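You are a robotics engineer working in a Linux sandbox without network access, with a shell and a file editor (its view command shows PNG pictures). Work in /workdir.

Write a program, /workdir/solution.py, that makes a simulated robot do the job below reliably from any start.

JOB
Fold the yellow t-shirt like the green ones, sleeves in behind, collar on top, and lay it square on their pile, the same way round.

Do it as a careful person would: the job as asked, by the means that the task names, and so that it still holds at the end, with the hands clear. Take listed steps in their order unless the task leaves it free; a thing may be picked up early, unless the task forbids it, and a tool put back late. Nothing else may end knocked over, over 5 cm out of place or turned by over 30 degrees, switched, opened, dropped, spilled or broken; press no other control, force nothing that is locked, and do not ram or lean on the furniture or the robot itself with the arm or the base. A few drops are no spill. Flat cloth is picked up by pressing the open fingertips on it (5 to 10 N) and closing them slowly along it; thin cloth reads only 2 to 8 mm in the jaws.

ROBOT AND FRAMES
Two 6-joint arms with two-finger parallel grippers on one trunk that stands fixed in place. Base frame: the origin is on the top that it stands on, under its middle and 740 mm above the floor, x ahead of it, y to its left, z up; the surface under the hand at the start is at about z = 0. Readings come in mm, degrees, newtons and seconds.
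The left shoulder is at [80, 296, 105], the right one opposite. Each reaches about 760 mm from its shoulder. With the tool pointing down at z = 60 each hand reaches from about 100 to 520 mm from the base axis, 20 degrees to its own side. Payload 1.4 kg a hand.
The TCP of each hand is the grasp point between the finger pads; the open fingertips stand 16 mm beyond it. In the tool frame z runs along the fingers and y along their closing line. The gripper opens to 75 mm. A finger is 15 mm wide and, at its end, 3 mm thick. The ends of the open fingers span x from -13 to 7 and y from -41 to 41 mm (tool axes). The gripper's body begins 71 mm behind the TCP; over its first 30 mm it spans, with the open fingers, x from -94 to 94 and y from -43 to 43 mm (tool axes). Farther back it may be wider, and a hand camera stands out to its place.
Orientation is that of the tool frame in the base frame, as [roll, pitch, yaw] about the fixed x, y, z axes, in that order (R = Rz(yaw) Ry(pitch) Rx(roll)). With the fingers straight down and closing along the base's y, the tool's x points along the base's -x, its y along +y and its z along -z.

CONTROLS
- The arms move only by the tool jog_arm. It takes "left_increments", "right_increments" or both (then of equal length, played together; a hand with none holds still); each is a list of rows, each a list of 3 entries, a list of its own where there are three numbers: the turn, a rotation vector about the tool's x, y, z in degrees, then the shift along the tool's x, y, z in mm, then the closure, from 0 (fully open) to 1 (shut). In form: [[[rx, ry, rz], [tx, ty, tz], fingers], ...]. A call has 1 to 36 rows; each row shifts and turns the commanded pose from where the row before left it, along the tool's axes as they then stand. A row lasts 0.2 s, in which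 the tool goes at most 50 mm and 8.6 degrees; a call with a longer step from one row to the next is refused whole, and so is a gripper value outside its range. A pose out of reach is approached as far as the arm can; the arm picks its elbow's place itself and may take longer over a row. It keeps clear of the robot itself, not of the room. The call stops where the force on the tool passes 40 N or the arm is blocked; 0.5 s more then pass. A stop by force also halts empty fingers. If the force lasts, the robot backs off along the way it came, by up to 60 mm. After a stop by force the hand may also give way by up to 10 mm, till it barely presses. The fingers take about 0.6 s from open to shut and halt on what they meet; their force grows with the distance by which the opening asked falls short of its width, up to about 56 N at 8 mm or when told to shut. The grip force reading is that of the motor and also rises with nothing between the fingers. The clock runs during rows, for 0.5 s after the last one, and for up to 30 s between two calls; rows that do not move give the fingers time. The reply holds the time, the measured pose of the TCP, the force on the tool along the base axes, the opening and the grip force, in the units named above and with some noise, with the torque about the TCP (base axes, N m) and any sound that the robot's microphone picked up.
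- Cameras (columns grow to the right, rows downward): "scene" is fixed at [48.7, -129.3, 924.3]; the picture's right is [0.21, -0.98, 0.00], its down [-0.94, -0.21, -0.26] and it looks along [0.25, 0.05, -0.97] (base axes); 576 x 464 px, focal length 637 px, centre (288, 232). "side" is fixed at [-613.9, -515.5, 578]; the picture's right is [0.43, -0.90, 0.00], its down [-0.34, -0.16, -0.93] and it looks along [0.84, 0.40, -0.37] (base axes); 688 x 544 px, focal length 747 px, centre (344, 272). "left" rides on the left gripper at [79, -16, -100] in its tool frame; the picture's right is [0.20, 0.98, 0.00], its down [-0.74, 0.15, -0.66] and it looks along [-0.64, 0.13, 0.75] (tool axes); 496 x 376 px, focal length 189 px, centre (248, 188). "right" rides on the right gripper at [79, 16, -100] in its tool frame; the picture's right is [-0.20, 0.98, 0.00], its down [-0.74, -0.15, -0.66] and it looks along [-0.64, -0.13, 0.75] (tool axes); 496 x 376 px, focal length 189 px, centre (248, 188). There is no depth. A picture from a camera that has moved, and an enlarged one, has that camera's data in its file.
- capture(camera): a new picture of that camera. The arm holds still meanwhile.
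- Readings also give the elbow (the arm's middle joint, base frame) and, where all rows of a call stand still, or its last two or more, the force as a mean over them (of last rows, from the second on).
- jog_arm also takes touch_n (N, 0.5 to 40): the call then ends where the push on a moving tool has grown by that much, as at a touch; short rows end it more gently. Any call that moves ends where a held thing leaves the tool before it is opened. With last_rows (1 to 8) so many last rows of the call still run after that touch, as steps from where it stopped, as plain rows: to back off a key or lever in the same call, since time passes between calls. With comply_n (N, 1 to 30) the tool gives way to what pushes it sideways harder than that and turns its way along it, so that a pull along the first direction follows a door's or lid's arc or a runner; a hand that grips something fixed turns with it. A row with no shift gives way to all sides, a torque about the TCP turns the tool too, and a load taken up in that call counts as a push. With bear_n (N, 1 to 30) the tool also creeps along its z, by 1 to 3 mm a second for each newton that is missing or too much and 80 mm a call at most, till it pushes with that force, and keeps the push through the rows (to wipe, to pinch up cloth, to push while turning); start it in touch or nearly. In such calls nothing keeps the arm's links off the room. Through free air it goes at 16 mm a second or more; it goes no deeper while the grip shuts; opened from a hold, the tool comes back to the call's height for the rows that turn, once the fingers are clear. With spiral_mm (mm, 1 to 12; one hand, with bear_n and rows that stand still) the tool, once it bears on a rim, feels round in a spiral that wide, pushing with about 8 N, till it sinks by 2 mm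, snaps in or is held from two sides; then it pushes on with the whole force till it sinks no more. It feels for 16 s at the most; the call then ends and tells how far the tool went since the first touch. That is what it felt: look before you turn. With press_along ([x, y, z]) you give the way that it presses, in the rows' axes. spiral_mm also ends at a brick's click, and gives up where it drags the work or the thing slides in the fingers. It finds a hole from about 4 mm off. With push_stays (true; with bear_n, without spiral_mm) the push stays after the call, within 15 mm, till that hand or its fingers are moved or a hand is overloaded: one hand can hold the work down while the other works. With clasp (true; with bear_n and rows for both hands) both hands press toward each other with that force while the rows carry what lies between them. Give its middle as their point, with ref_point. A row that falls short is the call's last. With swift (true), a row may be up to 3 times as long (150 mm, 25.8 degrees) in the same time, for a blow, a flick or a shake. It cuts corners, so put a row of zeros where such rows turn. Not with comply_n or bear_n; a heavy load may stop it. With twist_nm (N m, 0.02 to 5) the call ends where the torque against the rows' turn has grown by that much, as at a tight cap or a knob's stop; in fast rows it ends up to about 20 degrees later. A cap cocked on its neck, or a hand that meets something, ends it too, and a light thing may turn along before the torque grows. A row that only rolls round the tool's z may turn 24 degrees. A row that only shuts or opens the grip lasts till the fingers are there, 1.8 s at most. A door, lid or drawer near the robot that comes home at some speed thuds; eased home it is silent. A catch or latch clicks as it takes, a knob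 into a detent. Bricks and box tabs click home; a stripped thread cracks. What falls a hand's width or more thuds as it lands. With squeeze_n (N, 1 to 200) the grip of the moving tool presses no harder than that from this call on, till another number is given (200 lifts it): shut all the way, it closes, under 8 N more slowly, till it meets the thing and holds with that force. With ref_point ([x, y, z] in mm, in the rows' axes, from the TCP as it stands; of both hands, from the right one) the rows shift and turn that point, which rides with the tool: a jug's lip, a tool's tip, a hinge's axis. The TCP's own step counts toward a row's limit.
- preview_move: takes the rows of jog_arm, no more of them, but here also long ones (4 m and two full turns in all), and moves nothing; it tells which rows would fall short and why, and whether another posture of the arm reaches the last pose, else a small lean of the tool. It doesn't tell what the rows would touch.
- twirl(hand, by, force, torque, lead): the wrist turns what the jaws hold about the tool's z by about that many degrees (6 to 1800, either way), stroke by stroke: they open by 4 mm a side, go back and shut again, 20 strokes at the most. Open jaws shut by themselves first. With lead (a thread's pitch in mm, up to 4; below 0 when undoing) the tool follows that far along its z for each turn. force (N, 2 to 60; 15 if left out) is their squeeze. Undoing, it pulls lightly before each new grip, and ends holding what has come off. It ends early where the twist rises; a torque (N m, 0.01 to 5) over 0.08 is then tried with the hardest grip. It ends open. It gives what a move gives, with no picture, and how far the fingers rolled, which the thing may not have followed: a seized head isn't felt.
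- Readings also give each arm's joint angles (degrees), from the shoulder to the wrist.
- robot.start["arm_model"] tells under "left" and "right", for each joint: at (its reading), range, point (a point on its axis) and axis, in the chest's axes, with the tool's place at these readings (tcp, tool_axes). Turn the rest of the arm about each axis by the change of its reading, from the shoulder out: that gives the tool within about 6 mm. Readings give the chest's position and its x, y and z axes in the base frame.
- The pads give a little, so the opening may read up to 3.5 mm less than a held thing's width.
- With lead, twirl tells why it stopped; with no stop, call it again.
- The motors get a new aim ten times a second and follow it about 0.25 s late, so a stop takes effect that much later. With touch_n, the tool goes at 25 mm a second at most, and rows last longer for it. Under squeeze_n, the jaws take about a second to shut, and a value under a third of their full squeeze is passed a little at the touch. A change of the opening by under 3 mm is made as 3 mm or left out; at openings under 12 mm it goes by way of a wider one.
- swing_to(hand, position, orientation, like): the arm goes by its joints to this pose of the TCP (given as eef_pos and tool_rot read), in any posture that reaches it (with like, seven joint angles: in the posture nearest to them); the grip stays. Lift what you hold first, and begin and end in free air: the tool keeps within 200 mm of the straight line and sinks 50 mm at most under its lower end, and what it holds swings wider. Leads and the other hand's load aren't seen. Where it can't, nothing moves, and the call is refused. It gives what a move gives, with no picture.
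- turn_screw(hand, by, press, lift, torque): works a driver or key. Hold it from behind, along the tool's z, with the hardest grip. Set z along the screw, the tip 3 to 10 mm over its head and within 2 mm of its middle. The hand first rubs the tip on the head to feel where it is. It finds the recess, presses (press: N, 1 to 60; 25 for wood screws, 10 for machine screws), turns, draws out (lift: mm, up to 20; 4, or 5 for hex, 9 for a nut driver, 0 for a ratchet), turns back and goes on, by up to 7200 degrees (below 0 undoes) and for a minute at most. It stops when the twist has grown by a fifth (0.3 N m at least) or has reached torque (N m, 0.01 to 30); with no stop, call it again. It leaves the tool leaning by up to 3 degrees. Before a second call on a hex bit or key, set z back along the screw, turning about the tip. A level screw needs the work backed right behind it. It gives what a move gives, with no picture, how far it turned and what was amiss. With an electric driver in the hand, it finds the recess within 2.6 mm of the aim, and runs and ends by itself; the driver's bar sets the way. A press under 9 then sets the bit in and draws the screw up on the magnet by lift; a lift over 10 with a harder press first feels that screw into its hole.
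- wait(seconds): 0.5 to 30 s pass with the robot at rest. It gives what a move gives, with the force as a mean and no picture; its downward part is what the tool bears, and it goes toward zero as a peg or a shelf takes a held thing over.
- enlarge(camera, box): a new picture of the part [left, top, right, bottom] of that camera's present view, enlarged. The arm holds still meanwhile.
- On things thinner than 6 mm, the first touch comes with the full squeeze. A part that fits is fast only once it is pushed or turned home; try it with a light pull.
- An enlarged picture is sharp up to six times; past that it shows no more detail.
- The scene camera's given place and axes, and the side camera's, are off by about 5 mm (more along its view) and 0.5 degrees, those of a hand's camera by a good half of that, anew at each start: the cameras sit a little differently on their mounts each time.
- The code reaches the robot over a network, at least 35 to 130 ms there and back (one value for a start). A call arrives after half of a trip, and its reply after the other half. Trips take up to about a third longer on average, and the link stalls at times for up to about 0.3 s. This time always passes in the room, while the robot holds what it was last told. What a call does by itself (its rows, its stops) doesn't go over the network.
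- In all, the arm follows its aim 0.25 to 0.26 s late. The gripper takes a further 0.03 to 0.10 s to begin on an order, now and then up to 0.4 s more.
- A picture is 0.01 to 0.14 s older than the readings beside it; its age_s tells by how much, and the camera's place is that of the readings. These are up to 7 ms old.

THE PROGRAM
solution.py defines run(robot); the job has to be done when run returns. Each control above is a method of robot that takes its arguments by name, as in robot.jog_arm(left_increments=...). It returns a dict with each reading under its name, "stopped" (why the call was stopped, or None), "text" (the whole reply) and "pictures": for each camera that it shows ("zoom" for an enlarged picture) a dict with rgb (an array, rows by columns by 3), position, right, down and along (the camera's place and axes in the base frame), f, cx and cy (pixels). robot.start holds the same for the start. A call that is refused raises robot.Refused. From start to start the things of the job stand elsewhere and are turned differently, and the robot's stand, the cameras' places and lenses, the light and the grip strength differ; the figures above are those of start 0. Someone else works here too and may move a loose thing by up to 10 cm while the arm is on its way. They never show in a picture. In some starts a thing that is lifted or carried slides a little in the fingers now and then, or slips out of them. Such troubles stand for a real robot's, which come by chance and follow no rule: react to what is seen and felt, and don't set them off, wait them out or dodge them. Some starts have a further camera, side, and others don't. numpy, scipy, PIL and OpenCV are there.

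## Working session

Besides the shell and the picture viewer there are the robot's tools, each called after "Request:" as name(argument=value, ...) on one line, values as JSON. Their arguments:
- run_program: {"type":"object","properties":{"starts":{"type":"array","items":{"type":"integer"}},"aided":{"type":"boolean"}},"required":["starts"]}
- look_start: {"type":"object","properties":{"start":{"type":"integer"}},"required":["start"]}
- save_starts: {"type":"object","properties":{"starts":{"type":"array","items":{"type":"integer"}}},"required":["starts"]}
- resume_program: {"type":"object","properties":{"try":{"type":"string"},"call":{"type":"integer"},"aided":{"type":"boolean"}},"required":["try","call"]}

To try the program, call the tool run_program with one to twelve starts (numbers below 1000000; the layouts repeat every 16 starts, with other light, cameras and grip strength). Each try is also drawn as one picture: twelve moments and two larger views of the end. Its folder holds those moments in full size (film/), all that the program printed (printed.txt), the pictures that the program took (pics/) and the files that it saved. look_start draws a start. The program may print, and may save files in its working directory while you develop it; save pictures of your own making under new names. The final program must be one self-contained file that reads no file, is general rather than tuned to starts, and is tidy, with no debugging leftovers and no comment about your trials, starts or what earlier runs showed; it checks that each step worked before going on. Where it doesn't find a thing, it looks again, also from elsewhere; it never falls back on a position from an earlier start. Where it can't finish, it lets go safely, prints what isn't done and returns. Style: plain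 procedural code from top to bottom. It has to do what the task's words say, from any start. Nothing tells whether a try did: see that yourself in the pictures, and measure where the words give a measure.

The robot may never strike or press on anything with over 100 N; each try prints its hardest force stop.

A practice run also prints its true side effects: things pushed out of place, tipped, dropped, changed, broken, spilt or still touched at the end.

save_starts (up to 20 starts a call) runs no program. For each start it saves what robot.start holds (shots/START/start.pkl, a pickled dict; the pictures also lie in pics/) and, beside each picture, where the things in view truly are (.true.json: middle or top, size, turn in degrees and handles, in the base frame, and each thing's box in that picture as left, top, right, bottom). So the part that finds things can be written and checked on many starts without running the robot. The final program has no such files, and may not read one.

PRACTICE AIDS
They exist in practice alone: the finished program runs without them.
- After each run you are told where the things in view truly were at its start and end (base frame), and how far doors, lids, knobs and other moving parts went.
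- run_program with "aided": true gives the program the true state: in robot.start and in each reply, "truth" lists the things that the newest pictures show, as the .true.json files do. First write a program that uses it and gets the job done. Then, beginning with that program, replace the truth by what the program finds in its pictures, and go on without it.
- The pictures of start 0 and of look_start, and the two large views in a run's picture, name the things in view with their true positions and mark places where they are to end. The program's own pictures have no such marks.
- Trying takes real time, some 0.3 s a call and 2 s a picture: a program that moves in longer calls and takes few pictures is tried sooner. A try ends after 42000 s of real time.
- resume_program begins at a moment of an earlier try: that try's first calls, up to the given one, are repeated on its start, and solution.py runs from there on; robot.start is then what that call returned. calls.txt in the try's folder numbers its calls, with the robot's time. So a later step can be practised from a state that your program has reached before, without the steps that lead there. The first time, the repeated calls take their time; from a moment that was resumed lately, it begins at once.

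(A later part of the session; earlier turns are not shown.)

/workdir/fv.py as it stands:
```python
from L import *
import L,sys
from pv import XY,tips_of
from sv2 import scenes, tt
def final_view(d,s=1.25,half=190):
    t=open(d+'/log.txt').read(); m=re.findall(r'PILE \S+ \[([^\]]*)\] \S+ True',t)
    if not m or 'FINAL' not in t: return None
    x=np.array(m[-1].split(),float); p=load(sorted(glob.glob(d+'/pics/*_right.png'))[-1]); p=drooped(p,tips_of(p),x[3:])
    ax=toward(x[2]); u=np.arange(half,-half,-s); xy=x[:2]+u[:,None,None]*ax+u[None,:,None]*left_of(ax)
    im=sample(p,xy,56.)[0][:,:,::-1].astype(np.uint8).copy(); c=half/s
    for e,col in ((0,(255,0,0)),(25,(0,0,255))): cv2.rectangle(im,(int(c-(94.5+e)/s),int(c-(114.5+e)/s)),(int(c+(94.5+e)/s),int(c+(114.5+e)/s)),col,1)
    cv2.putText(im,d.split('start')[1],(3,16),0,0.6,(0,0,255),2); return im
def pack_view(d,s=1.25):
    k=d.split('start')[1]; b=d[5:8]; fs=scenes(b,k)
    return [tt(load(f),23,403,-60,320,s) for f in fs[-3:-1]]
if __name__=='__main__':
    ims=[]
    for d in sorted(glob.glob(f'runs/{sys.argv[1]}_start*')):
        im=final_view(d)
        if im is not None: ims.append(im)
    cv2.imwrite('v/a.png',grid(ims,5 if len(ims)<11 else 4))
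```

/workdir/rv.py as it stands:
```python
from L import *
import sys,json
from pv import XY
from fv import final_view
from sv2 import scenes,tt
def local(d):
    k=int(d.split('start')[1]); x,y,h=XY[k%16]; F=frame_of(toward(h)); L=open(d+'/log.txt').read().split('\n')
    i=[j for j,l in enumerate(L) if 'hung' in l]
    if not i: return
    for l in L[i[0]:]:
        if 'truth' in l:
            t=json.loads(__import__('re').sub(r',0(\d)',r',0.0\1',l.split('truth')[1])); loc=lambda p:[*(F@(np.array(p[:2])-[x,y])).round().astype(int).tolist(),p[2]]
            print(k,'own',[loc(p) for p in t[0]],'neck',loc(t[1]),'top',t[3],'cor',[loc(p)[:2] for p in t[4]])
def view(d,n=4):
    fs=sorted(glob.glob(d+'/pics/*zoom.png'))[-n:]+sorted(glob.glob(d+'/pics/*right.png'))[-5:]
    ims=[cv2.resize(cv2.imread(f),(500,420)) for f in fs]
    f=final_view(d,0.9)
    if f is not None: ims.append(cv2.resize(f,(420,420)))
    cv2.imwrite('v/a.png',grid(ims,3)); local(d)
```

```bash
cd /workdir && cat parts/70_stack.py parts/80_job.py x_res.py
```

```text
# ---------------------------------------------------------------- onto the pile
# The folded shirt is hung by its crease, laid down face up and in line with the pile, as far onto it as both
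# hands reach, and then drawn home along its diagonal by the right corner of its crease.

CORNER = 80.0


def view_of(xy, radius=165.0):
    """The pose from which the right hand's camera sees all round a place, as straight from above as it can."""
    steps = np.arange(-200.0, 201.0, 40.0)
    ranges = (xy[0] + steps, xy[1] + steps, np.arange(230.0, 451.0, 55.0), np.arange(15.0, 76.0, 15.0), np.arange(-45.0, 46.0, 15.0),
              np.arange(-105.0, 106.0, 35.0), (opening(14.0),))
    poses = np.stack(np.meshgrid(*ranges, indexing="ij"), -1).reshape(-1, 7)
    axes, lens = axes_of("right", poses), room["right lens"]
    rim = np.array([[*(xy + radius * toward(a)), PILE_TOP] for a in np.arange(0.0, 360.0, 30.0)])
    pixels, depth = project(lens, (rim - poses[:, None, :3]) @ axes)
    column, row = np.abs(pixels[..., 0] - lens["cx"]), pixels[..., 1] - lens["cy"]
    seen = (depth > 50.0) & (column < lens["cx"] - 20.0) & (row > 15.0 - lens["cy"]) & (row < np.minimum(1.3 * column - 55.0, 70.0))
    sight = poses[:, :3] + axes @ lens["position"] - [*xy, PILE_TOP]
    cost = 25.0 * (~seen).sum(1) + np.degrees(np.arccos(sight[:, 2] / np.linalg.norm(sight, axis=1)))
    poses = poses[np.argsort(cost + 0.02 * np.abs(poses[:, 5]) + 0.05 * np.abs(poses[:, 4]))[:10000]]
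    return poses[np.argmax(slack("right", poses) >= 4.0)]


def look_from(robot, pose):
    """A picture of the right hand's camera from a pose."""
    move(robot, {"right": route_to("right", pose, 150.0)}, speed=300.0, rest=2)
    reply = robot.capture(camera="right")
    told(reply)  # DEV
    return reply["pictures"]["right"]


def over_pile(pile, xy, height):
    """The pose in which the right hand holds the shirt's crease above the pile."""
    axes = Rot.from_euler("z", heading(pile["axis"]) - 90.0, degrees=True).as_matrix() @ DOWN
    return tipped("right", pose_of("right", np.array([*xy, PILE_TOP + height]), axes, 1.0), -PILE_CORNER @ frame_of(pile["axis"]), 25.0)


def set_right(robot, pile):
    """The pile's middle as the right hand finds it from close above the corner that it will go to."""
    to_middle = PILE_CORNER @ frame_of(pile["axis"])
    picture = look_from(robot, changed(over_pile(pile, pile["middle"] - 0.5 * to_middle, 50.0), closure=opening(14.0)))
    corner = pile_corner(picture, measured("right")[:3], pile["axis"])
    log("  corner", corner is not None and (frame_of(pile["axis"]) @ (corner + to_middle - pile["middle"])).round())  # DEV
    return corner + to_middle if corner is not None and np.linalg.norm(corner + to_middle - pile["middle"]) < 45.0 else pile["middle"]


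def find_pile(robot):
    """The pile, with the pose from which it was seen from above."""
    for guess in (spot(590.0, 60.0), spot(600.0, -130.0), spot(600.0, 250.0), spot(400.0, 100.0)):
        for _ in range(3):
            pose = view_of(guess)
            pile = pile_in(look_from(robot, pose), measured("right")[:3])
            if pile is None:
                break
            if pile["sure"] and np.linalg.norm(pile["middle"] - guess) < 70.0:
                return {**pile, "view": pose, "target": set_right(robot, pile)}
            guess = pile["middle"]
    raise Unfinished("the pile of green t-shirts can't be seen")


def holds_at(hand, seam, point, axis, slant):
    """Poses that hold a corner of the collar's end while the shirt trails from it at a slant; and their costs.

    seam is the line, in the tool's axes, along which the cloth leaves the fingers; it may bend about this line."""
    poses = np.array([[*point, tilt, lean, 0.0, 1.0] for tilt in np.arange(-20.0, 111.0, 4.0) for lean in np.arange(-56.0, 57.0, 4.0)])
    down, inward = -np.array([*toward(slant)[1] * axis, toward(slant)[0]]), np.array([*-SIDE[hand] * left_of(axis), 0.0])
    ahead, along = frame_of(toward(CORNER)) @ [down, inward]
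    seen = along @ axes_of(hand, poses)
    poses[:, 5] = np.clip(wrap(np.degrees(np.arctan2(seen[:, 1], seen[:, 0])) - heading(seam)), -135.0, 25.0)
    poses = np.vstack([changed(np.zeros(7), spin=roll) + poses for roll in (0.0, 15.0, 30.0)])
    axes = axes_of(hand, poses)
    off = axes @ seam - along
    cost = (off ** 2).sum(1) - axes[:, :, 2] @ (0.5 * ahead - {"left": 0.3, "right": 1.6}[hand] * UP)
    cost -= 3.0 * np.minimum(slack(hand, poses) - 1.0, 0.0)
    best = np.argsort(cost)[np.arange(30) ** 2]
    return poses[best], cost[best]


def best_pair(left, right):
    """Of poses with costs for the left hand and for the right, the best two that keep the arms apart."""
    i, j = np.indices((len(left[0]), len(right[0]))).reshape(2, -1)
    best = np.argmin(left[1][i] + right[1][j] - 0.1 * np.minimum(arms_apart(left[0][i], right[0][j]) - 32.0, 0.0))
    return {"left": left[0][i[best]], "right": right[0][j[best]]}


def laying_routes(held, box, middle, axis):
    """Routes that hang the folded shirt from its collar's end, and lay it down, crease first, with this middle and axis."""
    places = {h: frame_of(box["axis"]) @ (hold[:2] - box["middle"]) + [0.0, 3.0 * SIDE[h]] for h, hold in held.items()}
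    length = 0.5 * (box["size"][0] + places["left"][0] + places["right"][0])
    turn, low, high = wrap(heading(axis) - heading(box["axis"])), PILE_TOP + 34.0, PILE_TOP + length + 25.0
    ways = corner_ways(box["axis"], CORNER)
    seams = {h: -SIDE[h] * left_of(ways[h]) @ axes_of(h, hold)[0, :2] for h, hold in held.items()}

    def step(at, way, back, z, slant):
        return best_pair(*(holds_at(h, seams[h], [*(at + (places[h] - [back, 0.0]) @ frame_of(way)), z], way, slant) for h in SIDE))

    pairs = [{"left": aim["left"], "right": changed(held["right"], z=24.0)}, step(box["middle"], box["axis"], 45.0, 100.0, 45.0),
             step(box["middle"], box["axis"], 140.0, 165.0, 0.0)]
    pairs += [step((1.0 - s) * box["middle"] + s * middle, toward(heading(box["axis"]) + s * turn), back, high, 0.0)
              for s, back in ((0.0, 150.0), (0.5, 150.0), (1.0, length))]
    pairs += [step(middle, axis, share * length, low + rise * (high - low), slant)
              for share, rise, slant in ((0.95, 0.8, 0.0), (0.55, 0.42, 25.0), (0.2, 0.12, 60.0), (0.0, 0.0, 80.0))]
    return {h: [pair[h] for pair in pairs] for h in SIDE}


def nearest_laying(robot, held, box, pile):
    """The laying routes that leave the shirt as little short of home as both arms allow."""
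    frame, tried = frame_of(pile["axis"]), []
    shorts = np.array([(ahead, aside) for ahead in np.arange(0.0, 201.0, 15.0) for aside in np.arange(0.0, 181.0, 15.0)])
    for short in shorts[np.argsort(shorts @ [1.0, 2.2] + 60.0 * (shorts > 0.0).sum(1))]:
        middle = pile["target"] + short @ frame
        if max(reach("left", middle + [-105.0, 62.0] @ frame) - 780.0, reach("left", middle + [75.0, 62.0] @ frame) - 768.0) > 0.0 or len(tried) > 5:
            continue
        routes = laying_routes(held, box, middle, pile["axis"])
        poses = {h: np.array(route[1:]) for h, route in routes.items()}
        margin = min([slack(h, poses[h]).min() for h in SIDE] + [arms_apart(poses["left"], poses["right"]).min() - 26.0])
        log("TURN", short, round(heading(pile["axis"])), round(margin), *[str(poses[h][:, 3:6].round().astype(int).tolist()).replace(", ", ",") for h in SIDE])  # DEV
        if margin >= 0.0 and can_follow(robot, routes):
            return routes
        tried.append((min(margin, 0.0), routes))
    return max(tried, key=lambda t: t[0])[1]


def take_pack(robot, pack):
    """Pinches the folded shirt at the two corners where its shoulders lie on its hem, with all their layers."""
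    axis, ways = pack["axis"], corner_ways(pack["axis"], CORNER)
    frame, corners, depths = {"hem": pack["middle"], "axis": axis}, {}, {}
    for hand, side in SIDE.items():
        hem = frame_of(axis) @ (pack["hems"][hand] - pack["middle"])
        shoulder = (end_of(pack, corner_ways(axis, 60.0)[hand]) - pack["middle"]) @ axis
        station = np.clip(hem[0], shoulder - 40.0, shoulder - 10.0)
        edge = side_edge(pack, frame, side, [station])[0]
        corners[hand], depths[hand] = places_on(frame, station, side * edge), 27.0 + np.clip(edge - side * hem[1], 0.0, 9.0)
        log("  holds", hand, hem.round(), round(shoulder), round(edge))  # DEV
    return take_corners(robot, corners, ways, depths, 3.3, -10.0 * axis)


def lay_on_pile(robot, pack, pile):
    """Hangs the folded shirt from its collar's end and lays it on the pile, as far as both hands reach."""
    held = take_pack(robot, pack)
    if held is None:
        return False
    routes = nearest_laying(robot, held, pack, pile)
    if not carry(robot, {h: route[:3] for h, route in routes.items()}, 200.0):
        return False
    seen = shirt_in(scene_picture(robot), least=0.05)
    show("  raised"); log("  left behind", seen and ((seen["points"] - 0.5 * (held["left"] + held["right"])[:2]) @ pack["axis"]).max().round())  # DEV
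    if not carry(robot, {h: route[3:6] for h, route in routes.items()}, 200.0, rest=1):
        return False
    show("  hung"); peek(robot)  # DEV
    if not carry(robot, {h: route[6:-1] for h, route in routes.items()}, 150.0):
        return False
    errors = {h: np.clip(measured(h)[:2] - aim[h][:2], -12.0, 12.0) for h in SIDE}
    if not carry(robot, {h: [changed(route[-1], route[-1][:2] - errors[h])] for h, route in routes.items()}, 120.0):
        return False
    show("  laid"); peek(robot)  # DEV
    away = {"left": -40.0 * toward(facing("left", aim["left"])), "right": 14.0 * corner_ways(pile["axis"], CORNER)["right"]}
    let_go(robot, away, gap=28.0, stay=True)
    let_go(robot, hands=["left"])
    return True


def draw_by_edge(robot, at, step):
    """Draws the shirt over the pile by a step, holding it at the middle of the edge that leads."""
    way = unit(step)
    grips = grips_for({"right": (at - 26.0 * way, heading(way), 0.0)}, PILE_TOP + 6.0)
    held = take_hold(robot, grips, {"right": -way}, gap=52.0)
    if held is None:
        return
    hold = held["right"][0]
    if not carry(robot, {"right": [carried("right", hold, hold[:2] + share * step, hold[2] + 20.0) for share in (0.0, 0.7)]}, 90.0):
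        return
    error = np.clip(measured("right")[:2] - aim["right"][:2], -12.0, 12.0)
    if carry(robot, {"right": [carried("right", hold, hold[:2] + step - error, hold[2] + 16.0)]}, 70.0):
        show("  drawn", ["right"])  # DEV
        let_go(robot, {"right": 6.0 * way}, gap=40.0, hands=["right"], stay=True)


def square_up(robot, pack, pile):
    """Draws the shirt, along and across, until it lies in the middle of the pile. Returns it as it is seen then, or None."""
    frame, half = frame_of(pile["axis"]), 0.5 * pack["size"]
    for pulls_left in range(3, -1, -1):
        shirt = shirt_on(robot, pile)
        if shirt is None:
            return None
        low, high = np.percentile((shirt["points"] - pile["middle"]) @ frame.T, [1.5, 98.5], axis=0)
        off = np.where(low + high > 70.0, low + 0.97 * half, np.where(low + high < -70.0, high - 0.97 * half, 0.5 * (low + high)))
        log("OFF", last["time"], off.round(), low.round(), high.round())  # DEV
        k = np.argmax(np.abs(off))
        if abs(off[k]) < 14.0 or not pulls_left or not face_up(shirt):
            break
        step = -off[k] * frame[k]
        step -= np.clip(off[1 - k], -0.15 * abs(off[k]), 0.15 * abs(off[k])) * frame[1 - k]
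        draw_by_edge(robot, pile["target"] + off @ frame - np.sign(off[k]) * half[k] * frame[k], step)
    return shirt


def shirt_on(robot, pile):
    """The yellow shirt as it is seen from above the pile, or None."""
    picture = look_from(robot, pile["view"])
    return shirt_in(drooped(picture, measured("right")[:3], pile["droop"]), PILE_TOP + 16.0)


def fault_of(shirt, pile):
    """What is wrong with the way the shirt lies on the pile, or None."""
    if shirt is None:
        return "the t-shirt is not on the pile"
    box, frame = box_of(shirt, pile["axis"]), frame_of(pile["axis"])
    shift, turn = frame @ (box["middle"] - pile["middle"]), wrap(heading(box["axis"]) - heading(pile["axis"]))
    boxed(box); log("FINAL", shift.round(), round(turn), box["size"].round())  # DEV
    if not face_up(shirt) or (box["middle"] - shirt["print"].mean(0)) @ pile["axis"] < 10.0:
        return "the t-shirt is not the same way round as the others"
    if (np.abs(box["size"] - FOLDED) > 25.0).any() or box["fill"] < 0.86 or box["out"] > 16.0:
        return "the t-shirt is not folded neatly to the size of the others"
    if (np.abs(shift) + 0.5 * np.abs(box["size"] - FOLDED) > 25.0).any() or abs(turn) > 10.0:
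        return "the t-shirt does not lie square on the pile"
    return None


def take_off(robot, shirt, pile):
    """Lifts the shirt off the pile, as far as it lies on it, and lays it on the table."""
    local = np.abs((shirt["points"] - pile["middle"]) @ frame_of(pile["axis"]).T)
    above = shirt["points"][(local < 0.5 * FOLDED - 20.0).all(1)]
    if len(above) * CELL ** 2 < 3000.0:
        return
    xy = above.mean(0)
    grips = grips_for({"right": (xy, facing("right", xy) + 90.0, 45.0)}, PILE_TOP + 10.0)
    if take_hold(robot, grips, {"right": pile["axis"]}) and carry(robot, {"right": [held_at("right", xy, 400.0)]}, 200.0):
        draw_out(robot)


# ---------------------------------------------------------------- the job

def get_ready(robot):
    """Takes in how the arms and the cameras stand, and clears the view of the table."""
    last.update(robot.start)
    for hand in SIDE:
        aim[hand] = measured(hand)
    pictures = robot.start["pictures"]
    room["scene error"] = scene_error(pictures["scene"])
    axes, picture = axes_of("right", aim["right"])[0], pictures["right"]
    room["right lens"] = {**picture, "position": (np.asarray(picture["position"], float) - aim["right"][:3]) @ axes,
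                          **{k: np.asarray(picture[k], float) @ axes for k in ("right", "down", "along")}}
    let_go(robot)


def do_job(robot):
    """Spreads, folds and stacks the shirt; begins again from the table while the result is not neat."""
    get_ready(robot)
    room["lenient"] = True  # DEV
    fault, heaped = "the t-shirt is not folded", True
    while last["time"] < PATIENCE:
        pack = fold_up(robot, *spread_out(robot, heaped))
        heaped = False
        if pack is None:
            log("BAD FOLD"); return  # DEV
            continue
        pile = find_pile(robot)
        lay_on_pile(robot, pack, pile)
        shirt = square_up(robot, pack, pile)
        fault = fault_of(shirt, pile)
        log("FAULT", fault); return  # DEV
        if fault is None:
            return
        if shirt and last["time"] < PATIENCE - 250.0:
            take_off(robot, shirt, pile)
        elif shirt:
            break
        let_go(robot)
    raise Unfinished(fault)


def run(robot):
    try:
        do_job(robot)
        print("The t-shirt lies folded on the pile.")
    except Unfinished as why:
        log("UNFINISHED", why)  # DEV
        print("Not done:", why)
    let_go(robot)


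CAP = 9999.0
def peek(robot):
    p = 0.5 * (aim["left"][:3] + aim["right"][:3]); p[2] = max(p[2] - 110, 60)
    cam = "side" if room.get("side") else None
    if cam:
        u, z = project(room["side"], p); r = 230 * room["side"]["f"] / z
        told(robot.enlarge(camera="side", box=[int(max(0, u[0] - r)), int(max(0, u[1] - r)), int(min(688, u[0] + r)), int(min(544, u[1] + r))]))
    robot.capture(camera="right"); robot.capture(camera="left")


def begin(robot):
    last.update(robot.wait(seconds=0.5))
    for hand in SIDE:
        anchor(robot, hand)
    room["lenient"] = True
    room["scene error"] = scene_error(robot.capture(camera="scene")["pictures"]["scene"])
    try: room["side"] = robot.capture(camera="side")["pictures"]["side"]
    except Exception: pass
    axes, picture = axes_of("right", aim["right"])[0], robot.capture(camera="right")["pictures"]["right"]
    room["right lens"] = {**picture, "position": (np.asarray(picture["position"], float) - aim["right"][:3]) @ axes,
                          **{k: np.asarray(picture[k], float) @ axes for k in ("right", "down", "along")}}


def run(robot):
    begin(robot)
    shirt = look(robot)
    pack = fold_up(robot, shirt, body_frame(shirt, -OUT))
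    pile = find_pile(robot)
    if FORCE is not None: pile["target"] = pile["target"] + FORCE @ frame_of(pile["axis"])
    lay_on_pile(robot, pack, pile)
    if FORCE is not None: pile["target"] = pile["target"] - FORCE @ frame_of(pile["axis"])
    log("FAULT", fault_of(square_up(robot, pack, pile), pile))
    peek(robot)
    let_go(robot)
FORCE = None
```

```bash
cd /workdir && cat parts/30_sight.py parts/40_pile.py
```

```text
# ---------------------------------------------------------------- seeing
# Pictures are redrawn as seen from straight above, on one grid over the table.

CELL = 2.0
GRID = np.stack(np.meshgrid(np.arange(-160.0, 800.0, CELL), np.arange(-760.0, 620.0, CELL), indexing="ij"), -1)


def project(picture, points):
    """Pixel (column, row) and depth of points (..., 3)."""
    d = np.asarray(points, float) - picture["position"]
    depth = d @ np.asarray(picture["along"], float)
    scale = picture["f"] / np.maximum(depth, 1.0)
    return np.stack([picture["cx"] + scale * (d @ np.asarray(picture["right"], float)),
                     picture["cy"] + scale * (d @ np.asarray(picture["down"], float))], -1), depth


def sample(picture, xy, z):
    """The picture's colours at places (rows, columns, 2) of a level plane, and which of them it shows."""
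    pixels, depth = project(picture, np.concatenate([xy, np.full(xy.shape[:2] + (1,), float(z))], -1))
    rgb = np.asarray(picture["rgb"], np.float32)
    shown = (depth > 20.0) & (pixels > 1.0).all(-1) & (pixels < np.array(rgb.shape[1::-1]) - 1.0).all(-1)
    pixels = np.clip(pixels - 0.5, -5.0, 5000.0).astype(np.float32)
    return cv2.remap(cv2.GaussianBlur(rgb, (0, 0), 0.8), pixels[..., 0], pixels[..., 1], cv2.INTER_LINEAR), shown


def tints(colours):
    """How yellow and how green colours are, whatever their brightness."""
    r, g, b = np.moveaxis(np.log(colours + 4.0), -1, 0)
    return (g - b) - 0.6 * (r - g), g - r


def largest_patch(mask, least=1.0):
    """The largest patch of a mask, with those that have at least this share of its size."""
    labels, count = ndimage.label(ndimage.binary_opening(mask, iterations=1))
    if not count:
        return np.zeros_like(mask)
    sizes = np.bincount(labels.ravel())[1:]
    return ndimage.binary_fill_holes(np.isin(labels, 1 + np.flatnonzero(sizes >= least * sizes.max())))


def yellow_mask(colours, shown, least):
    """Where the yellow cloth is, told from the bare table round it."""
    yellow, green = tints(colours)
    lit = shown & (colours.max(-1) > 0.3 * np.percentile(colours.max(-1)[shown], 80))
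    warm = lit & (green < -0.03)
    if warm.sum() < 200:
        return np.zeros_like(shown)
    table, cloth = np.percentile(yellow[warm], [20.0, 99.0])
    if cloth - table < 0.2:
        return np.zeros_like(shown)
    for _ in range(3):
        mask = largest_patch(shown & (green < 0.0) & (colours.max(-1) > 25.0) & (yellow > 0.5 * (table + cloth)), least)
        rim = ndimage.binary_dilation(mask, iterations=12) & ~ndimage.binary_dilation(mask, iterations=3) & warm
        if mask.sum() < 50 or rim.sum() < 50:
            break
        table, cloth = np.median(yellow[rim]), np.median(yellow[mask])
    return mask


def outline_of(mask):
    contour = max(cv2.findContours(mask.astype(np.uint8), cv2.RETR_EXTERNAL, cv2.CHAIN_APPROX_NONE)[0], key=len)[:, 0]
    return GRID[contour[:, 1], contour[:, 0]]


def on_table(xy):
    normal, wall = room["wall"]
    return (xy @ normal[:2] < wall - 3.0) & (xy @ normal[:2] > -240.0)


def shirt_in(picture, z=4.0, least=1.0):
    """The places that the yellow shirt and its print cover, its outline, and where the bare table shows; or None."""
    colours, shown = sample(picture, GRID, z)
    shown &= on_table(GRID)
    mask = yellow_mask(colours, shown, least) if shown.any() else shown
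    if mask.sum() * CELL ** 2 < 4000.0:
        return None
    printed = ndimage.binary_opening(mask & (colours[..., 2] > colours[..., 0] + 3.0))
    warmth, light = np.log((colours[..., 0] + 4.0) / (colours[..., 2] + 4.0)), colours.max(-1)
    bare = shown & ~mask & (warmth > np.median(warmth[shown & ~mask]) - 0.16) & (light > 0.42 * np.median(light[shown]))
    return {"points": GRID[mask], "outline": outline_of(mask), "area": mask.sum() * CELL ** 2, "print": GRID[printed], "bare": bare}


def edges_along(points, origin, axis, stations):
    """The cloth's right and left edges (offsets to the left of an axis) at stations along that axis."""
    along, across = (points - origin) @ axis, (points - origin) @ left_of(axis)
    slices = [across[np.abs(along - v) <= 2.5] for v in stations]
    return np.array([(s.min(), s.max()) if len(s) else (np.nan, np.nan) for s in slices])


def reach_past(shirt, places, out):
    """How far the cloth reaches past places, along out; nan where something hides its edge."""
    past = np.array([edges_along(shirt["points"], place, -left_of(out), [0.0])[0, 1] for place in places])
    cells = np.nan_to_num((places + np.outer(past + 9.0, out) - GRID[0, 0]) / CELL).astype(int)
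    return np.where(shirt["bare"][cells[:, 0], cells[:, 1]], past, np.nan)


def body_frame(shirt, axis):
    """The middle of the hem, the direction to the collar, the width and the length of a shirt that lies flat."""
    points = shirt["points"]
    hem = points.mean(0)
    for _ in range(3):
        hem = hem + axis * np.percentile((points - hem) @ axis, 1.0)
        stations = np.arange(35.0, 230.0, 8.0)
        edges = edges_along(points, hem, axis, stations)
        seen = np.isfinite(edges[:, 0])
        slope, offset = np.polyfit(stations[seen], edges[seen].mean(1), 1)
        hem, axis = hem + offset * left_of(axis), unit(axis + slope * left_of(axis))
    ends = edges_along(points, hem, -left_of(axis), np.arange(-60.0, 61.0, 10.0))
    start = np.nanmedian(ends[:, 0])
    return {"hem": hem + start * axis, "axis": axis, "width": np.nanmedian(edges[:, 1] - edges[:, 0]) + CELL,
            "length": np.nanpercentile(ends[:, 1], 75) - start + CELL}


def box_of(shirt, axis):
    """The rectangle that a folded shirt fills, with how fully it does and how far anything sticks out of it."""
    origin = shirt["points"].mean(0)
    best = None
    for turn in np.arange(-24.0, 25.0, 1.0):
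        way = toward(heading(axis) + turn)
        frame = np.array([way, left_of(way)])
        local = (shirt["points"] - origin) @ frame.T
        low, high = np.percentile(local, [1.5, 98.5], axis=0)
        size = (high - low) / 0.97
        if best is None or size.prod() < best["size"].prod():
            best = {"middle": origin + 0.5 * (low + high) @ frame, "axis": way, "size": size, "fill": shirt["area"] / size.prod(),
                    "out": (np.abs(local - 0.5 * (low + high)) - 0.5 * size).max()}
    return best


def edge_under(picture, tips, inward):
    """How far inside the cloth's edge the point between the fingertips stands, along inward; None if no edge shows."""
    steps = np.arange(-62.0, 62.5, 1.0)
    near = left_of(inward) * np.sign(left_of(inward) @ (np.asarray(picture["position"], float)[:2] - tips[:2]))
    colours, _ = sample(picture, tips[:2] + steps[None, :, None] * inward + np.arange(6.0, 15.0, 2.0)[:, None, None] * near, tips[2] + 2.0)
    yellow = np.median(tints(colours)[0], axis=0)
    yellow = np.clip(yellow, *np.percentile(yellow, [20.0, 80.0]))
    rise = np.convolve(yellow, np.repeat([1.0, -1.0], 12) / 12.0, "valid")
    return -(steps[np.argmax(rise)] + 11.5) if rise.max() > 0.1 else None


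def plate_seen(picture, hand):
    """Where the inner end of an arm's base plate seems to be, and where it is; None if it is out of view."""
    x, y = np.meshgrid(np.arange(-25.0, 145.5, 0.5), np.arange(145.0, 265.5, 0.5), indexing="ij")
    plate = (np.abs(x - foot(hand)[0]) < 35.0) & (y > 200.0)
    colours, shown = sample(picture, np.stack([x, SIDE[hand] * y], -1)[50:-50, 50:-50], 2.0)
    if shown.mean() < 0.3:
        return None
    dark, bright = np.percentile(colours.sum(-1)[shown], [3.0, 80.0])
    vote = shown * np.clip(4.0 * (0.5 * (dark + bright) - colours.sum(-1)) / (bright - dark + 1.0), -1.0, 1.0)
    fit = cv2.matchTemplate(2.0 * plate.astype(np.float32) - 1.0, vote.astype(np.float32), cv2.TM_CCORR) / np.abs(vote).sum()
    if fit.max() < 0.8:
        return None
    shift = 25.0 - 0.5 * np.array(np.unravel_index(np.argmax(fit), fit.shape))
    place = np.array([foot(hand)[0], 200.0 * SIDE[hand], 2.0])
    return place + [shift[0], SIDE[hand] * shift[1], 0.0], place


def remounted(picture, error):
    """The picture with its camera shifted (mm) and turned (degrees) by error."""
    turn = Rot.from_rotvec(error[3:], degrees=True)
    axes = {k: turn.apply(np.array(picture[k], float)) for k in ("right", "down", "along")}
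    return {**picture, **axes, "position": np.asarray(picture["position"], float) + error[:3]}


def scene_error(picture):
    """How the scene camera sits on its mount, judged by the robot's own base plates."""
    marks = [mark for mark in (plate_seen(picture, hand) for hand in SIDE) if mark]

    def misfit(error):
        pixels = [project(remounted(picture, error), true)[0] - project(picture, seen)[0] for seen, true in marks]
        return np.concatenate(pixels + [error / [5.0, 5.0, 8.0, 0.5, 0.5, 0.5]])

    return optimize.least_squares(misfit, np.zeros(6)).x


# ---------------------------------------------------------------- the pile
# A folded shirt is known by its middle and the direction to its collar.

PILE_TOP = 40.0
FOLDED = np.array([228.0, 186.0])
PILE_CORNER = np.array([112.0, 88.0])
HALF_TOP = np.array([[-110.0, 0.0], [-109.0, 76.0], [-99.0, 86.0], [88.0, 89.0], [98.0, 63.0], [110.0, 50.0], [100.0, 24.0], [98.0, 0.0]])


def frame_of(axis):
    return np.array([axis, left_of(axis)])


def rays_to_plane(picture, pixels, z):
    """Where pixels (n, 2) lie on a level plane."""
    slopes = (pixels - [picture["cx"], picture["cy"]]) / picture["f"]
    rays = slopes @ np.array([picture["right"], picture["down"]], float) + picture["along"]
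    position = np.asarray(picture["position"], float)
    return position[:2] + rays[:, :2] * ((z - position[2]) / np.minimum(rays[:, 2:], -1e-3))


def green_mask(colours, shown):
    """Where the green cloth is, and where there is light enough to tell."""
    light = colours.sum(-1)
    r, g, b = np.moveaxis(np.log(colours + 4.0), -1, 0)
    lit = shown & (light > 0.3 * np.percentile(light[shown], 70))
    return (g - r > max(np.percentile((g - r)[lit], 20.0) + 0.14, 0.04)) & (g - b > 0.04), lit


def green_top(picture):
    """The upper face of the pile: places that it covers, places of its print, and pixels of its free edge."""
    colours, shown = sample(picture, GRID, PILE_TOP)
    if (shown & on_table(GRID)).sum() < 5000:
        return None
    greenish, lit = green_mask(colours, shown & on_table(GRID))
    green, light = largest_patch(lit & greenish), colours.sum(-1)
    if green.sum() * CELL ** 2 < 5000.0:
        return None
    blue = lit & (colours[..., 2] > 1.16 * colours[..., 1]) & ndimage.binary_dilation(green, iterations=8)
    top = largest_patch(green & (light > 0.72 * np.median(light[green])) | ndimage.binary_dilation(blue, iterations=2))
    hidden = ~shown | ndimage.binary_opening(~lit & ~greenish, iterations=3)
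    free = top & ~ndimage.binary_erosion(top) & ~ndimage.binary_dilation(hidden, iterations=4)
    if blue.sum() < 30 or free.sum() < 60:
        return None
    return GRID[top], GRID[blue], project(picture, np.column_stack([GRID[free], np.full(free.sum(), PILE_TOP)]))[0][::2]


def pile_corner(picture, tips, axis):
    """Where the right corner of the pile's crease lies, as the fingertips will find it; None if it doesn't show."""
    steps = np.arange(-140.0, 140.0, CELL)
    colours, shown = sample(picture, tips[:2] + steps[:, None, None] * axis + steps[None, :, None] * left_of(axis), PILE_TOP - 4.0)
    greenish, lit = green_mask(colours, shown)
    green = largest_patch(greenish & lit)
    columns = np.flatnonzero(green.any(0))
    if len(columns) < 25:
        return None
    return tips[:2] + np.median(steps[np.argmax(green[:, columns[10:40]], axis=0)]) * axis + steps[columns[0]] * left_of(axis)


def off_outline(points, middle, axis):
    """How far points lie from the outline of a folded shirt."""
    local = np.stack([(points - middle) @ axis, np.abs((points - middle) @ left_of(axis))], 1)
    return segment_distance(local[:, None], HALF_TOP[:-1], HALF_TOP[1:]).min(1)


def drooped(picture, tips, droop):
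    """A hand's picture, with the hand turned about its fingertips (degrees about x and y) and raised (mm) by droop."""
    turn, lever = np.array([droop[0], droop[1], 0.0]), np.asarray(picture["position"], float) - tips
    return remounted(picture, np.concatenate([Rot.from_rotvec(turn, degrees=True).apply(lever) - lever + droop[2] * UP, turn]))


def pile_in(picture, tips):
    """The pile in a hand's picture, as the fingertips will find it, with the hand's droop; None if it doesn't show."""
    top = green_top(picture)
    if top is None:
        return None
    covered, printed, edge = top

    def misfit(x):
        off = off_outline(rays_to_plane(drooped(picture, tips, x[3:]), edge, PILE_TOP), x[:2], toward(x[2]))
        return np.concatenate([off / 4.0, x[3:] / [3.0, 3.0, 10.0]])

    middle = covered.mean(0)
    to_collar = middle - printed.mean(0)
    fits = [optimize.least_squares(misfit, [*middle, heading(to_collar) + turn, 0.0, 0.0, 0.0], loss="soft_l1", f_scale=0.7, max_nfev=25)
            for turn in (-40.0, 0.0, 40.0)]
    x = min(fits, key=lambda fit: fit.cost).x
    sure = np.linalg.norm(to_collar - 43.0 * toward(x[2])) < 15.0 and np.percentile(misfit(x)[:-3], 80) < 1.5 and np.abs(x[3:5]).max() < 10.0
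    log("PILE", last.get("time"), x.round(1), (4.0 * np.percentile(misfit(x)[:-3], 80)).round(1), sure)  # DEV
    return {"middle": x[:2] if sure else middle, "axis": toward(x[2]), "droop": x[3:], "sure": sure}
```

```bash
cd /workdir && cat parts/50_spread.py; cat rv2.py sv2.py; ls runs; ls runs/029*/pics | tr '\n' ' '
```

```text
# ---------------------------------------------------------------- spreading the shirt out
# The shirt is laid face down between the robot and the wall, with its hem toward the wall.

OUT = room["wall"][0][:2]
ALONG = -left_of(OUT)
MIDDLE, HEM, HEM_SPAN = 213.0, 430.0, 282.0
PATIENCE = 900.0


def spot(along, out):
    return along * ALONG + out * OUT


def scene_picture(robot):
    reply = robot.capture(camera="scene")
    told(reply)  # DEV
    return remounted(reply["pictures"]["scene"], room["scene error"])


def look(robot):
    """The yellow shirt as it lies; if the scene camera misses it, the right hand's camera looks round."""
    shirt = shirt_in(scene_picture(robot))
    if shirt is None:
        let_go(robot)
        shirt = shirt_in(scene_picture(robot))
    for along in (MIDDLE, MIDDLE + 250.0, MIDDLE - 200.0):
        if shirt is None:
            shirt = shirt_in(look_from(robot, view_of(spot(along, 200.0))))
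    if shirt is None:
        raise Unfinished("the yellow t-shirt can't be seen")
    return shirt


def face_up(shirt):
    return len(shirt["print"]) * CELL ** 2 > 300.0


def end_of(shirt, way):
    """The shirt's farthest end in a direction."""
    return shirt["points"][np.argmax(shirt["points"] @ way)]


def far_end(shirt, hold):
    """Of the ends that lie far from where the shirt was drawn to, the one most to the left."""
    distances = np.linalg.norm(shirt["outline"] - hold, axis=1)
    ends = shirt["outline"][(distances == ndimage.maximum_filter1d(distances, 21, mode="wrap")) & (distances > 0.78 * distances.max())]
    return ends[np.argmax(ends @ left_of(shirt["points"].mean(0) - hold))]


def open_hem(shirt):
    """The hem's corners (hand -> corner) and the way from them to the collar, if the hem lies open; else None."""
    found = []
    for turn in np.arange(-180.0, 180.0, 20.0):
        a, b = (end_of(shirt, toward(heading(OUT) + turn + k)) for k in (39.0, -39.0))
        if not 255.0 < np.linalg.norm(b - a) < 345.0:
            continue
        axis = -left_of(unit(b - a))
        uneven = np.abs(edges_along(shirt["points"], 0.5 * (a + b), -left_of(axis), np.arange(-110.0, 111.0, 10.0))[:, 0])
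        askew = np.abs(edges_along(shirt["points"], 0.5 * (a + b), axis, [50.0, 90.0, 130.0]) - [-153.0, 153.0])
        if (uneven < 35.0).all() and (askew < 45.0).all():
            cost = uneven.mean() + 0.5 * askew.mean() + 0.1 * min(abs(turn), 90.0)
            found.append((cost, dict(zip(SIDE, sorted((a, b), key=lambda p: -p[1]))), axis))
    return min(found, key=lambda f: f[0])[1:] if found and shirt["area"] > 80000.0 else None


def lies_flat(shirt, least_width):
    """The body's frame if the shirt lies spread out and face down where it can be folded, else None."""
    if shirt["area"] < 400.0 * least_width or face_up(shirt):
        return None
    body = body_frame(shirt, -OUT)
    widths = np.diff(edges_along(shirt["points"], body["hem"], body["axis"], np.arange(40.0, 230.0, 20.0)))
    log("  flat", round(shirt["area"] / 1e3), round(body["width"]), round(body["length"]), np.abs(widths - body["width"]).max().round(), (body["hem"] @ np.array([ALONG, OUT]).T).round(), round(heading(-body["axis"])))  # DEV
    in_place = abs(body["hem"] @ ALONG - MIDDLE) < 30.0 and abs(body["hem"] @ OUT - HEM) < 28.0 and -body["axis"] @ OUT > 0.985
    whole = least_width < body["width"] < 340.0 and 405.0 < body["length"] < 450.0 and (np.abs(widths - body["width"]) < 24.0).all()
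    return body if in_place and whole else None


def take_ends(robot, shirt, ends):
    """Pinches the shirt just inside ends of it (hand -> end). False if a hand gets no hold."""
    inward = {h: unit(shirt["points"][np.linalg.norm(shirt["points"] - end, axis=1) < 60.0].mean(0) - end) for h, end in ends.items()}
    wishes = {h: (end + 22.0 * inward[h], heading(inward[h]), 90.0) for h, end in ends.items()}
    return take_hold(robot, grips_for(wishes), inward) is not None


def take_loose_end(robot, shirt):
    """Pinches the loose end that lies over a heap at its deepest notch: lightly, and deeper if the hand stays empty."""
    sides = spatial.ConvexHull(shirt["outline"]).equations
    depths = -(shirt["outline"] @ sides[:, :2].T + sides[:, 2])
    notch = np.argmax(depths.min(1))
    inward = -sides[np.argmin(depths[notch]), :2]
    xy = shirt["outline"][notch] + 19.0 * inward
    for z in (18.0, 12.0, 6.0):
        grips = grips_for({"right": (xy, facing("right", xy) + 90.0, 45.0)}, z)
        if grips and pinch(robot, grips, {"right": inward}, gap=45.0, clear=60.0, press=False) and holds("right"):
            return True
        let_go(robot, gap=40.0, hands=["right"], stay=True)
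    return False


def draw_out(robot):
    """Hangs the shirt from the right hand and lays it down long, so that its far end lies before the left hand."""
    ways = [(aim["right"][:2], max(aim["right"][2], 120.0)), (spot(235.0, 174.0), 420.0), (spot(172.0, 253.0), 510.0),
            (spot(95.0, 360.0), 490.0), (spot(371.0, -21.0), 25.0)]
    return carry(robot, {"right": [held_at("right", xy, z) for xy, z in ways]}, 260.0)


def take_lowest_end(robot, shirt):
    """Draws a crumpled shirt out by any end that the right hand gets hold of, and takes the end that hung lowest."""
    ends = (end_of(shirt, toward(heading(ALONG) + turn)) for turn in (0.0, 60.0, -60.0, 120.0, 180.0))
    if not any(take_ends(robot, shirt, {"right": end}) for end in ends) or not draw_out(robot):
        return False
    hold = aim["right"][:2]
    let_go(robot)
    shirt = look(robot)
    return take_ends(robot, shirt, {"right": far_end(shirt, hold)})


def span():
    return np.linalg.norm(measured("left")[:2] - measured("right")[:2])


def abreast(width, *places):
    """Routes that keep the hands side by side, a width apart, through places (way out from the robot, height)."""
    return {h: [held_at(h, spot(MIDDLE - 0.5 * s * width, out), z) for out, z in places] for h, s in SIDE.items()}


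def lay_by_ends(robot, shirt, ends):
    """Takes ends of the shirt (hand -> end), hangs it taut between the hands and lays it down toward the robot."""
    if not take_ends(robot, shirt, ends):
        return
    width = np.clip(span() - 20.0, 220.0, 410.0)
    if not carry(robot, abreast(width, (275.0, 300.0), (400.0, 380.0), (420.0, 360.0)), 240.0, rest=2):
        return
    lag = width - span()
    while width < 400.0 and width - span() < lag + 16.0:
        width += 20.0
        if not carry(robot, abreast(width, (420.0, 360.0)), 120.0):
            return
        log("  widen", round(width), round(span()))  # DEV
    width = min(width, span() + lag)
    routes = abreast(width, (395.0, 340.0))
    if carry(robot, {h: routes[h] + end for h, end in abreast(width - 20.0, (115.0, 22.0)).items()}, 260.0):
        let_go(robot)


def lay_by_hem(robot, corners, axis):
    """Hangs the shirt from its hem's corners (hand -> corner) and lays it down away from the robot."""
    inward = {h: unit(unit(corners[OTHER[h]] - corners[h]) + axis) for h in SIDE}
    held = take_hold(robot, grips_for({h: (corners[h] + 22.0 * inward[h], heading(axis), 90.0) for h in SIDE}), inward)
    if held is None:
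        return
    routes = abreast(HEM_SPAN, (250.0, 400.0), (75.0, 480.0))
    if not carry(robot, {h: [held_at(h, aim[h][:2] + 20.0 * axis, 80.0)] + routes[h] for h in SIDE}, 260.0, rest=2):
        return
    routes = abreast(HEM_SPAN, (HEM - 420.0, 450.0), (HEM - 36.0, 48.0), (HEM - 16.0, 12.0))
    for hand, route in routes.items():
        hold = held[hand][0]
        for pose in route[1:]:
            pose[2] += hold[2] + max(droop_of(hand, pose) - droop_of(hand, hold), 0.0)
    if carry(robot, routes, 260.0):
        let_go(robot, {hand: 8.0 * OUT for hand in SIDE})


def next_ends(shirt, laid_by_hem):
    """The two ends by which a shirt that lies partly open is to be hung next."""
    ends = {h: end_of(shirt, -s * ALONG - 0.4 * OUT) for h, s in SIDE.items()}
    if not laid_by_hem:
        apex = end_of(shirt, OUT)
        return {**ends, "left" if apex @ ALONG < MIDDLE else "right": apex}
    return {"left": end_of(shirt, OUT - ALONG), "right": ends["left"]} if face_up(shirt) else ends


def spread_out(robot, heaped):
    """Brings the shirt to lie flat and face down. Returns how it is seen and its body's frame."""
    lays = []
    while last["time"] < PATIENCE:
        shirt = look(robot)
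        body = lies_flat(shirt, 298.0 if lays.count("hem") < 2 else 285.0)
        log("LOOK", last["time"], "area", round(shirt["area"] / 1e3), "print", len(shirt["print"]), lays)  # DEV
        if body:
            return shirt, body
        hem, laid_by_hem = open_hem(shirt), lays[-1:] == ["hem"]
        if hem and lays[-2:] != ["hem", "hem"] and not (laid_by_hem and face_up(shirt)):
            lays.append("hem")
            lay_by_hem(robot, *hem)
        elif 0 < lays.count("ends") < 4 and shirt["area"] > 50000.0:
            lays.append("ends")
            lay_by_ends(robot, shirt, next_ends(shirt, laid_by_hem))
        elif (heaped and take_loose_end(robot, shirt) or take_lowest_end(robot, shirt)) and draw_out(robot):
            lays = ["ends"]
            shirt = look(robot)
            lay_by_ends(robot, shirt, {"left": far_end(shirt, aim["right"][:2])})
        heaped = False
        let_go(robot)
    raise Unfinished("the t-shirt would not spread out flat")
from sv2 import *
from fv import final_view
from rv import local
def view(d,nz=4,nh=8):
    zs=[cv2.resize(cv2.imread(f),(480,440)) for f in sorted(glob.glob(d+'/pics/*zoom.png'))[-nz:]] if nz else []
    rs=[cv2.resize(cv2.imread(f),(480,364)) for f in sorted(glob.glob(d+'/pics/*_right.png')+glob.glob(d+'/pics/*_left.png'))[-nh:]]
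    f=final_view(d,0.87)
    cv2.imwrite('v/a.png',grid(zs+rs[:-1]+([f] if f is not None else rs[-1:]),4))
if __name__=='__main__':
    view(sys.argv[1],*map(int,sys.argv[2:])); local(sys.argv[1])
import sys,glob,re,json
from util import *
OUT=np.array([.70,.714]); AL=np.array([.714,-.70])
def tt(p,t0,t1,n0,n1,s=1.25,z=8):
    N,T=np.meshgrid(np.arange(n1,n0,-s),np.arange(t0,t1,s),indexing='ij')
    P=np.concatenate([N[...,None]*OUT+T[...,None]*AL,np.full(N.shape+(1,),z)],-1)
    uv=proj(p,P).astype(np.float32)
    return cv2.remap(np.ascontiguousarray(p['rgb'][:,:,::-1]),uv[...,0]-.5,uv[...,1]-.5,cv2.INTER_CUBIC)
def scenes(b,k): return [f for f in sorted(glob.glob(f'runs/{b}_start{k}/pics/*_scene.png')) if '/000_' not in f]
def sheet(b,ks,idx=None,cols=8,box=(-40,480,-40,520),s=2.2,out='v/a.png'):
    rows=[]
    for k in ks:
        fs=scenes(b,k); sel=fs if idx is None else [fs[i] if -len(fs)<=i<len(fs) else None for i in idx]
        ims=[]
        for f in sel:
            if f is None: ims.append(np.zeros((10,10,3),np.uint8)); continue
            im=tt(load(f),*box,s); cv2.putText(im,f'{k} '+f.split('/')[-1][:3],(3,14),0,0.5,(0,0,255),1); ims.append(im)
        while idx is None and len(ims)%cols: ims.append(np.zeros((10,10,3),np.uint8))
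        rows+=ims
    cv2.imwrite(out,grid(rows,cols))
002_start5
003_start5
004_start3
004_start5
004_start6
004_start9
005_start5
005_start7
006_start0
006_start1
006_start10
006_start11
006_start2
006_start3
006_start4
006_start5
006_start6
006_start7
006_start8
006_start9
007_start0
007_start1
007_start10
007_start11
007_start2
007_start3
007_start4
007_start5
007_start6
007_start7
007_start8
007_start9
008_start1
008_start10
008_start5
009_start1
009_start10
010_start0
010_start1
010_start10
010_start11
010_start2
010_start3
010_start4
010_start5
010_start6
010_start7
010_start8
010_start9
011_start9
012_start9
013_start9
014_start9
015_start9
016_start0
016_start1
016_start10
016_start11
016_start2
016_start3
016_start4
016_start5
016_start6
016_start7
016_start8
016_start9
017_start0
017_start1
017_start10
017_start11
017_start2
017_start3
017_start4
017_start5
017_start6
017_start7
017_start8
017_start9
018_start16
018_start17
018_start18
018_start19
018_start20
018_start21
018_start22
018_start23
018_start24
018_start25
018_start26
018_start27
019_start32
019_start33
019_start34
019_start35
019_start36
019_start37
019_start38
019_start39
019_start40
019_start41
019_start42
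019_start43
020_start32
021_start32
022_start32
023_start32
024_start32
025_start32
026_start32
027_start32
028_start32
029_start32
072_scene.json 072_scene.png 076_scene.json 076_scene.png 077_side.json 077_side.png 078_right.json 078_right.png 079_scene.json 079_scene.png 082_left.json 082_left.png 088_right.json 088_right.png 091_right.json 091_right.png 094_scene.json 094_scene.png 099_scene.json 099_scene.png 101_right.json 101_right.png 104_right.json 104_right.png 107_left.json 107_left.png 113_right.json 113_right.png 118_scene.json 118_scene.png 120_zoom.json 120_zoom.png 121_right.json 121_right.png 122_left.json 122_left.png 125_zoom.json 125_zoom.png 127_right.json 127_right.png 128_left.json 128_left.png 134_right.json 134_right.png 144_right.json 144_right.png 145_zoom.json 145_zoom.png 146_right.json 146_right.png 147_left.json 147_left.png 
```

```bash
cd /workdir && cat runs/029_start32/log.txt | cut -c1-330 | tail -60; python rv2.py runs/029_start32 3 9
```

```text
   truth [[[439,168,22],[469,136,21],[285,-63,12],[182,-28,22]],[162,-141,2],0.49,36,[[106,-66,11],[215,-194,12],[501,110,13],[398,212,13]]]
   green [449.0, -400.0, 31.0] -61.0
STRIP 97.7 -1.0 [79, 79, 78, 79, 80, 81, 83, 83, 85, 85, 86, 86, 85, 84, 87, 88, 91, 94, 96, 98] 14.0
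STRIP 97.7 1.0 [70, 75, 77, 78, 81, 83, 84, 85, 85, 84, 84, 84, 83, 82, 81, 81, 80, 80, 78, 75] 6.0
  hover 101.9 l [104,-75,31,-1,-1,8] e[-5,5,9] gap 38.4
  edge left 4.5 [106. -82.   8.]
  pinch 105.4 l [122,-80,7,1,0,9] e[-8,-1,20] gap 3.1
  hover 109.4 r [191,-199,28,-3,0,40] e[-11,-8,6] gap 37.8
  edge right -6.5 [ 205. -190.    5.]
  edge right 3.5 [ 206. -181.    5.]
  pinch 114.7 r [205,-166,3,1,-1,40] e[2,-5,13] gap 2.5
  lifted 117.8 l [121,-90,204,21,2,-34] e[5,-3,4] gap 1.9 r [203,-175,192,32,24,70] e[2,-4,-8] gap 2.2
   truth [[[351,92,18],[378,62,23],[211,-108,72],[162,-41,109]],[148,-154,169],0.37,201,[[98,-66,192],[185,-186,174],[413,34,14],[314,140,2]]]
HALF 117.8 317 -16 [-297.   -5.] [array([409., -95.]), array([425.,  73.])] [array([406., -70.]), array([408.,  44.])] [(np.float64(11.405359554505713), np.float64(91.13329621879242)), (np.float64(22.127115388374985), np.float64(62.905391859713305))]
  half 121.2 l [319,141,40,23,-4,-34] e[-6,4,4] gap 1.9 r [401,48,42,5,26,107] e[-9,-5,6] gap 2.2
   truth [[[352,90,12],[373,72,12],[309,-7,18],[237,84,14]],[370,95,3],0.26,40,[[161,20,13],[283,-105,22],[420,48,32],[298,160,20]]]
BOX 126.0 [292.  31.] 45 [212. 185.] 1.0 10
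   truth [[[352,90,12],[373,72,12],[309,-7,18],[237,84,14]],[370,95,3],0.26,40,[[161,20,13],[283,-105,22],[420,48,32],[298,160,20]]]
PILE 130.2 [ 505.7 -366.5   29.4    1.6   -6.9   -0. ] 1.3 True
   truth [[[352,90,12],[373,72,12],[309,-7,18],[237,84,14]],[370,95,3],0.26,40,[[161,20,13],[283,-105,22],[420,48,32],[298,160,20]]]
  corner [-57.  -4.]
  holds left [77. 64.] 94 94
  holds right [ 69. -90.] 104 93
  hover 135.4 l [277,143,31,-2,-1,-71] e[-9,-1,9] gap 51.8
  edge left 7.5 [287. 139.   9.]
  pinch 138.8 l [298,126,6,0,-2,-72] e[-6,2,14] gap 4.0
  hover 143.2 r [391,21,37,10,3,-7] e[-10,2,10] gap 45.6
  edge right 8.5 [397.  21.  11.]
  pinch 146.7 r [391,27,8,11,2,-9] e[7,-1,21] gap 8.1
TURN [0. 0.] 29 1 [[64,4,-45],[72,16,-5],[72,20,-6],[72,12,-3],[88,4,1],[84,4,0],[76,-4,-23],[80,-8,-57],[84,-8,-77]] [[24,28,-19],[24,48,-63],[40,44,-46],[44,48,-48],[36,48,-58],[32,48,-62],[20,40,-62],[20,20,-49],[24,12,-48]]
  preview []
   truth [[[322,-17,100],[279,-3,141],[284,-65,65],[241,45,60]],[267,-3,157],0.15,196,[[285,-149,24],[349,-5,30],[235,55,50],[170,-16,12]]]
  raised 150.2 l [197,19,157,71,15,-8] e[-4,-2,-8] gap 3.7 r [287,-63,160,23,47,-61] e[5,4,-5] gap 4.7
  left behind -48.0
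  hung 153.9 l [386,-363,246,89,5,0] e[-2,5,10] gap 3.7 r [443,-468,238,37,48,-58] e[1,6,1] gap 4.3
   truth [[[499,-485,152],[490,-434,210],[429,-472,138],[430,-373,138]],[445,-397,240],0.12,275,[[380,-543,111],[507,-496,101],[487,-399,58],[372,-348,245]]]
  laid 158.2 l [536,-285,87,84,-7,-75] e[0,-1,13] gap 3.7 r [591,-389,84,26,13,-48] e[-7,5,10] gap 4.3
   truth [[[574,-479,22],[584,-363,34],[508,-421,85],[500,-339,43]],[600,-326,55],0.25,112,[[486,-514,86],[612,-401,66],[551,-263,88],[406,-348,55]]]
   truth [[[571,-472,13],[568,-368,21],[508,-422,83],[501,-340,43]],[568,-349,2],0.24,93,[[487,-514,70],[622,-390,14],[542,-259,24],[404,-349,51]]]
OFF 167.9 [ 66. -20.] [ -37. -119.] [139.  79.]
  hover 170.1 r [493,-394,74,7,-11,58] e[-5,4,6] gap 51.1
  pinch 173.5 r [495,-399,49,9,-13,56] e[-8,-4,20] gap 8.1
  drawn 176.5 r [440,-413,63,0,-1,52] e[6,0,-5] gap 7.8
   truth [[[542,-471,41],[525,-372,43],[454,-441,83],[454,-352,43]],[539,-368,43],0.23,97,[[435,-526,62],[576,-422,56],[517,-289,52],[368,-354,51]]]
OFF 181.1 [ 17. -11.] [ -76. -104.] [110.  82.]
BOX 181.1 [ 526. -369.] 23 [187. 194.] 0.87 4
FINAL [ 17. -12.] -6 [187. 194.]
FAULT the t-shirt is not the same way round as the others
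   truth [[[542,-471,41],[525,-372,43],[454,-441,83],[454,-352,43]],[539,-368,43],0.23,97,[[435,-526,62],[576,-422,56],[517,-289,52],[368,-354,51]]]
32 own [[3, -99, 152], [19, -50, 210], [-52, -53, 138], [-4, 33, 138]] neck [-2, 5, 240] top 275 cor [[-130, -92], [4, -112], [34, -18], [-42, 83]]
32 own [[71, -130, 22], [136, -33, 34], [41, -47, 85], [74, 29, 43]] neck [168, -8, 55] top 112 cor [[-23, -118], [142, -80], [156, 70], [-12, 66]]
32 own [[72, -122, 13], [120, -30, 21], [41, -48, 83], [75, 27, 43]] neck [129, -13, 2] top 93 cor [[-22, -118], [156, -75], [150, 78], [-15, 66]]
32 own [[47, -107, 41], [80, -12, 43], [-16, -38, 83], [28, 40, 43]] neck [94, -16, 43] top 97 cor [[-73, -103], [100, -81], [113, 64], [-49, 80]]
32 own [[47, -107, 41], [80, -12, 43], [-16, -38, 83], [28, 40, 43]] neck [94, -16, 43] top 97 cor [[-73, -103], [100, -81], [113, 64], [-49, 80]]
```

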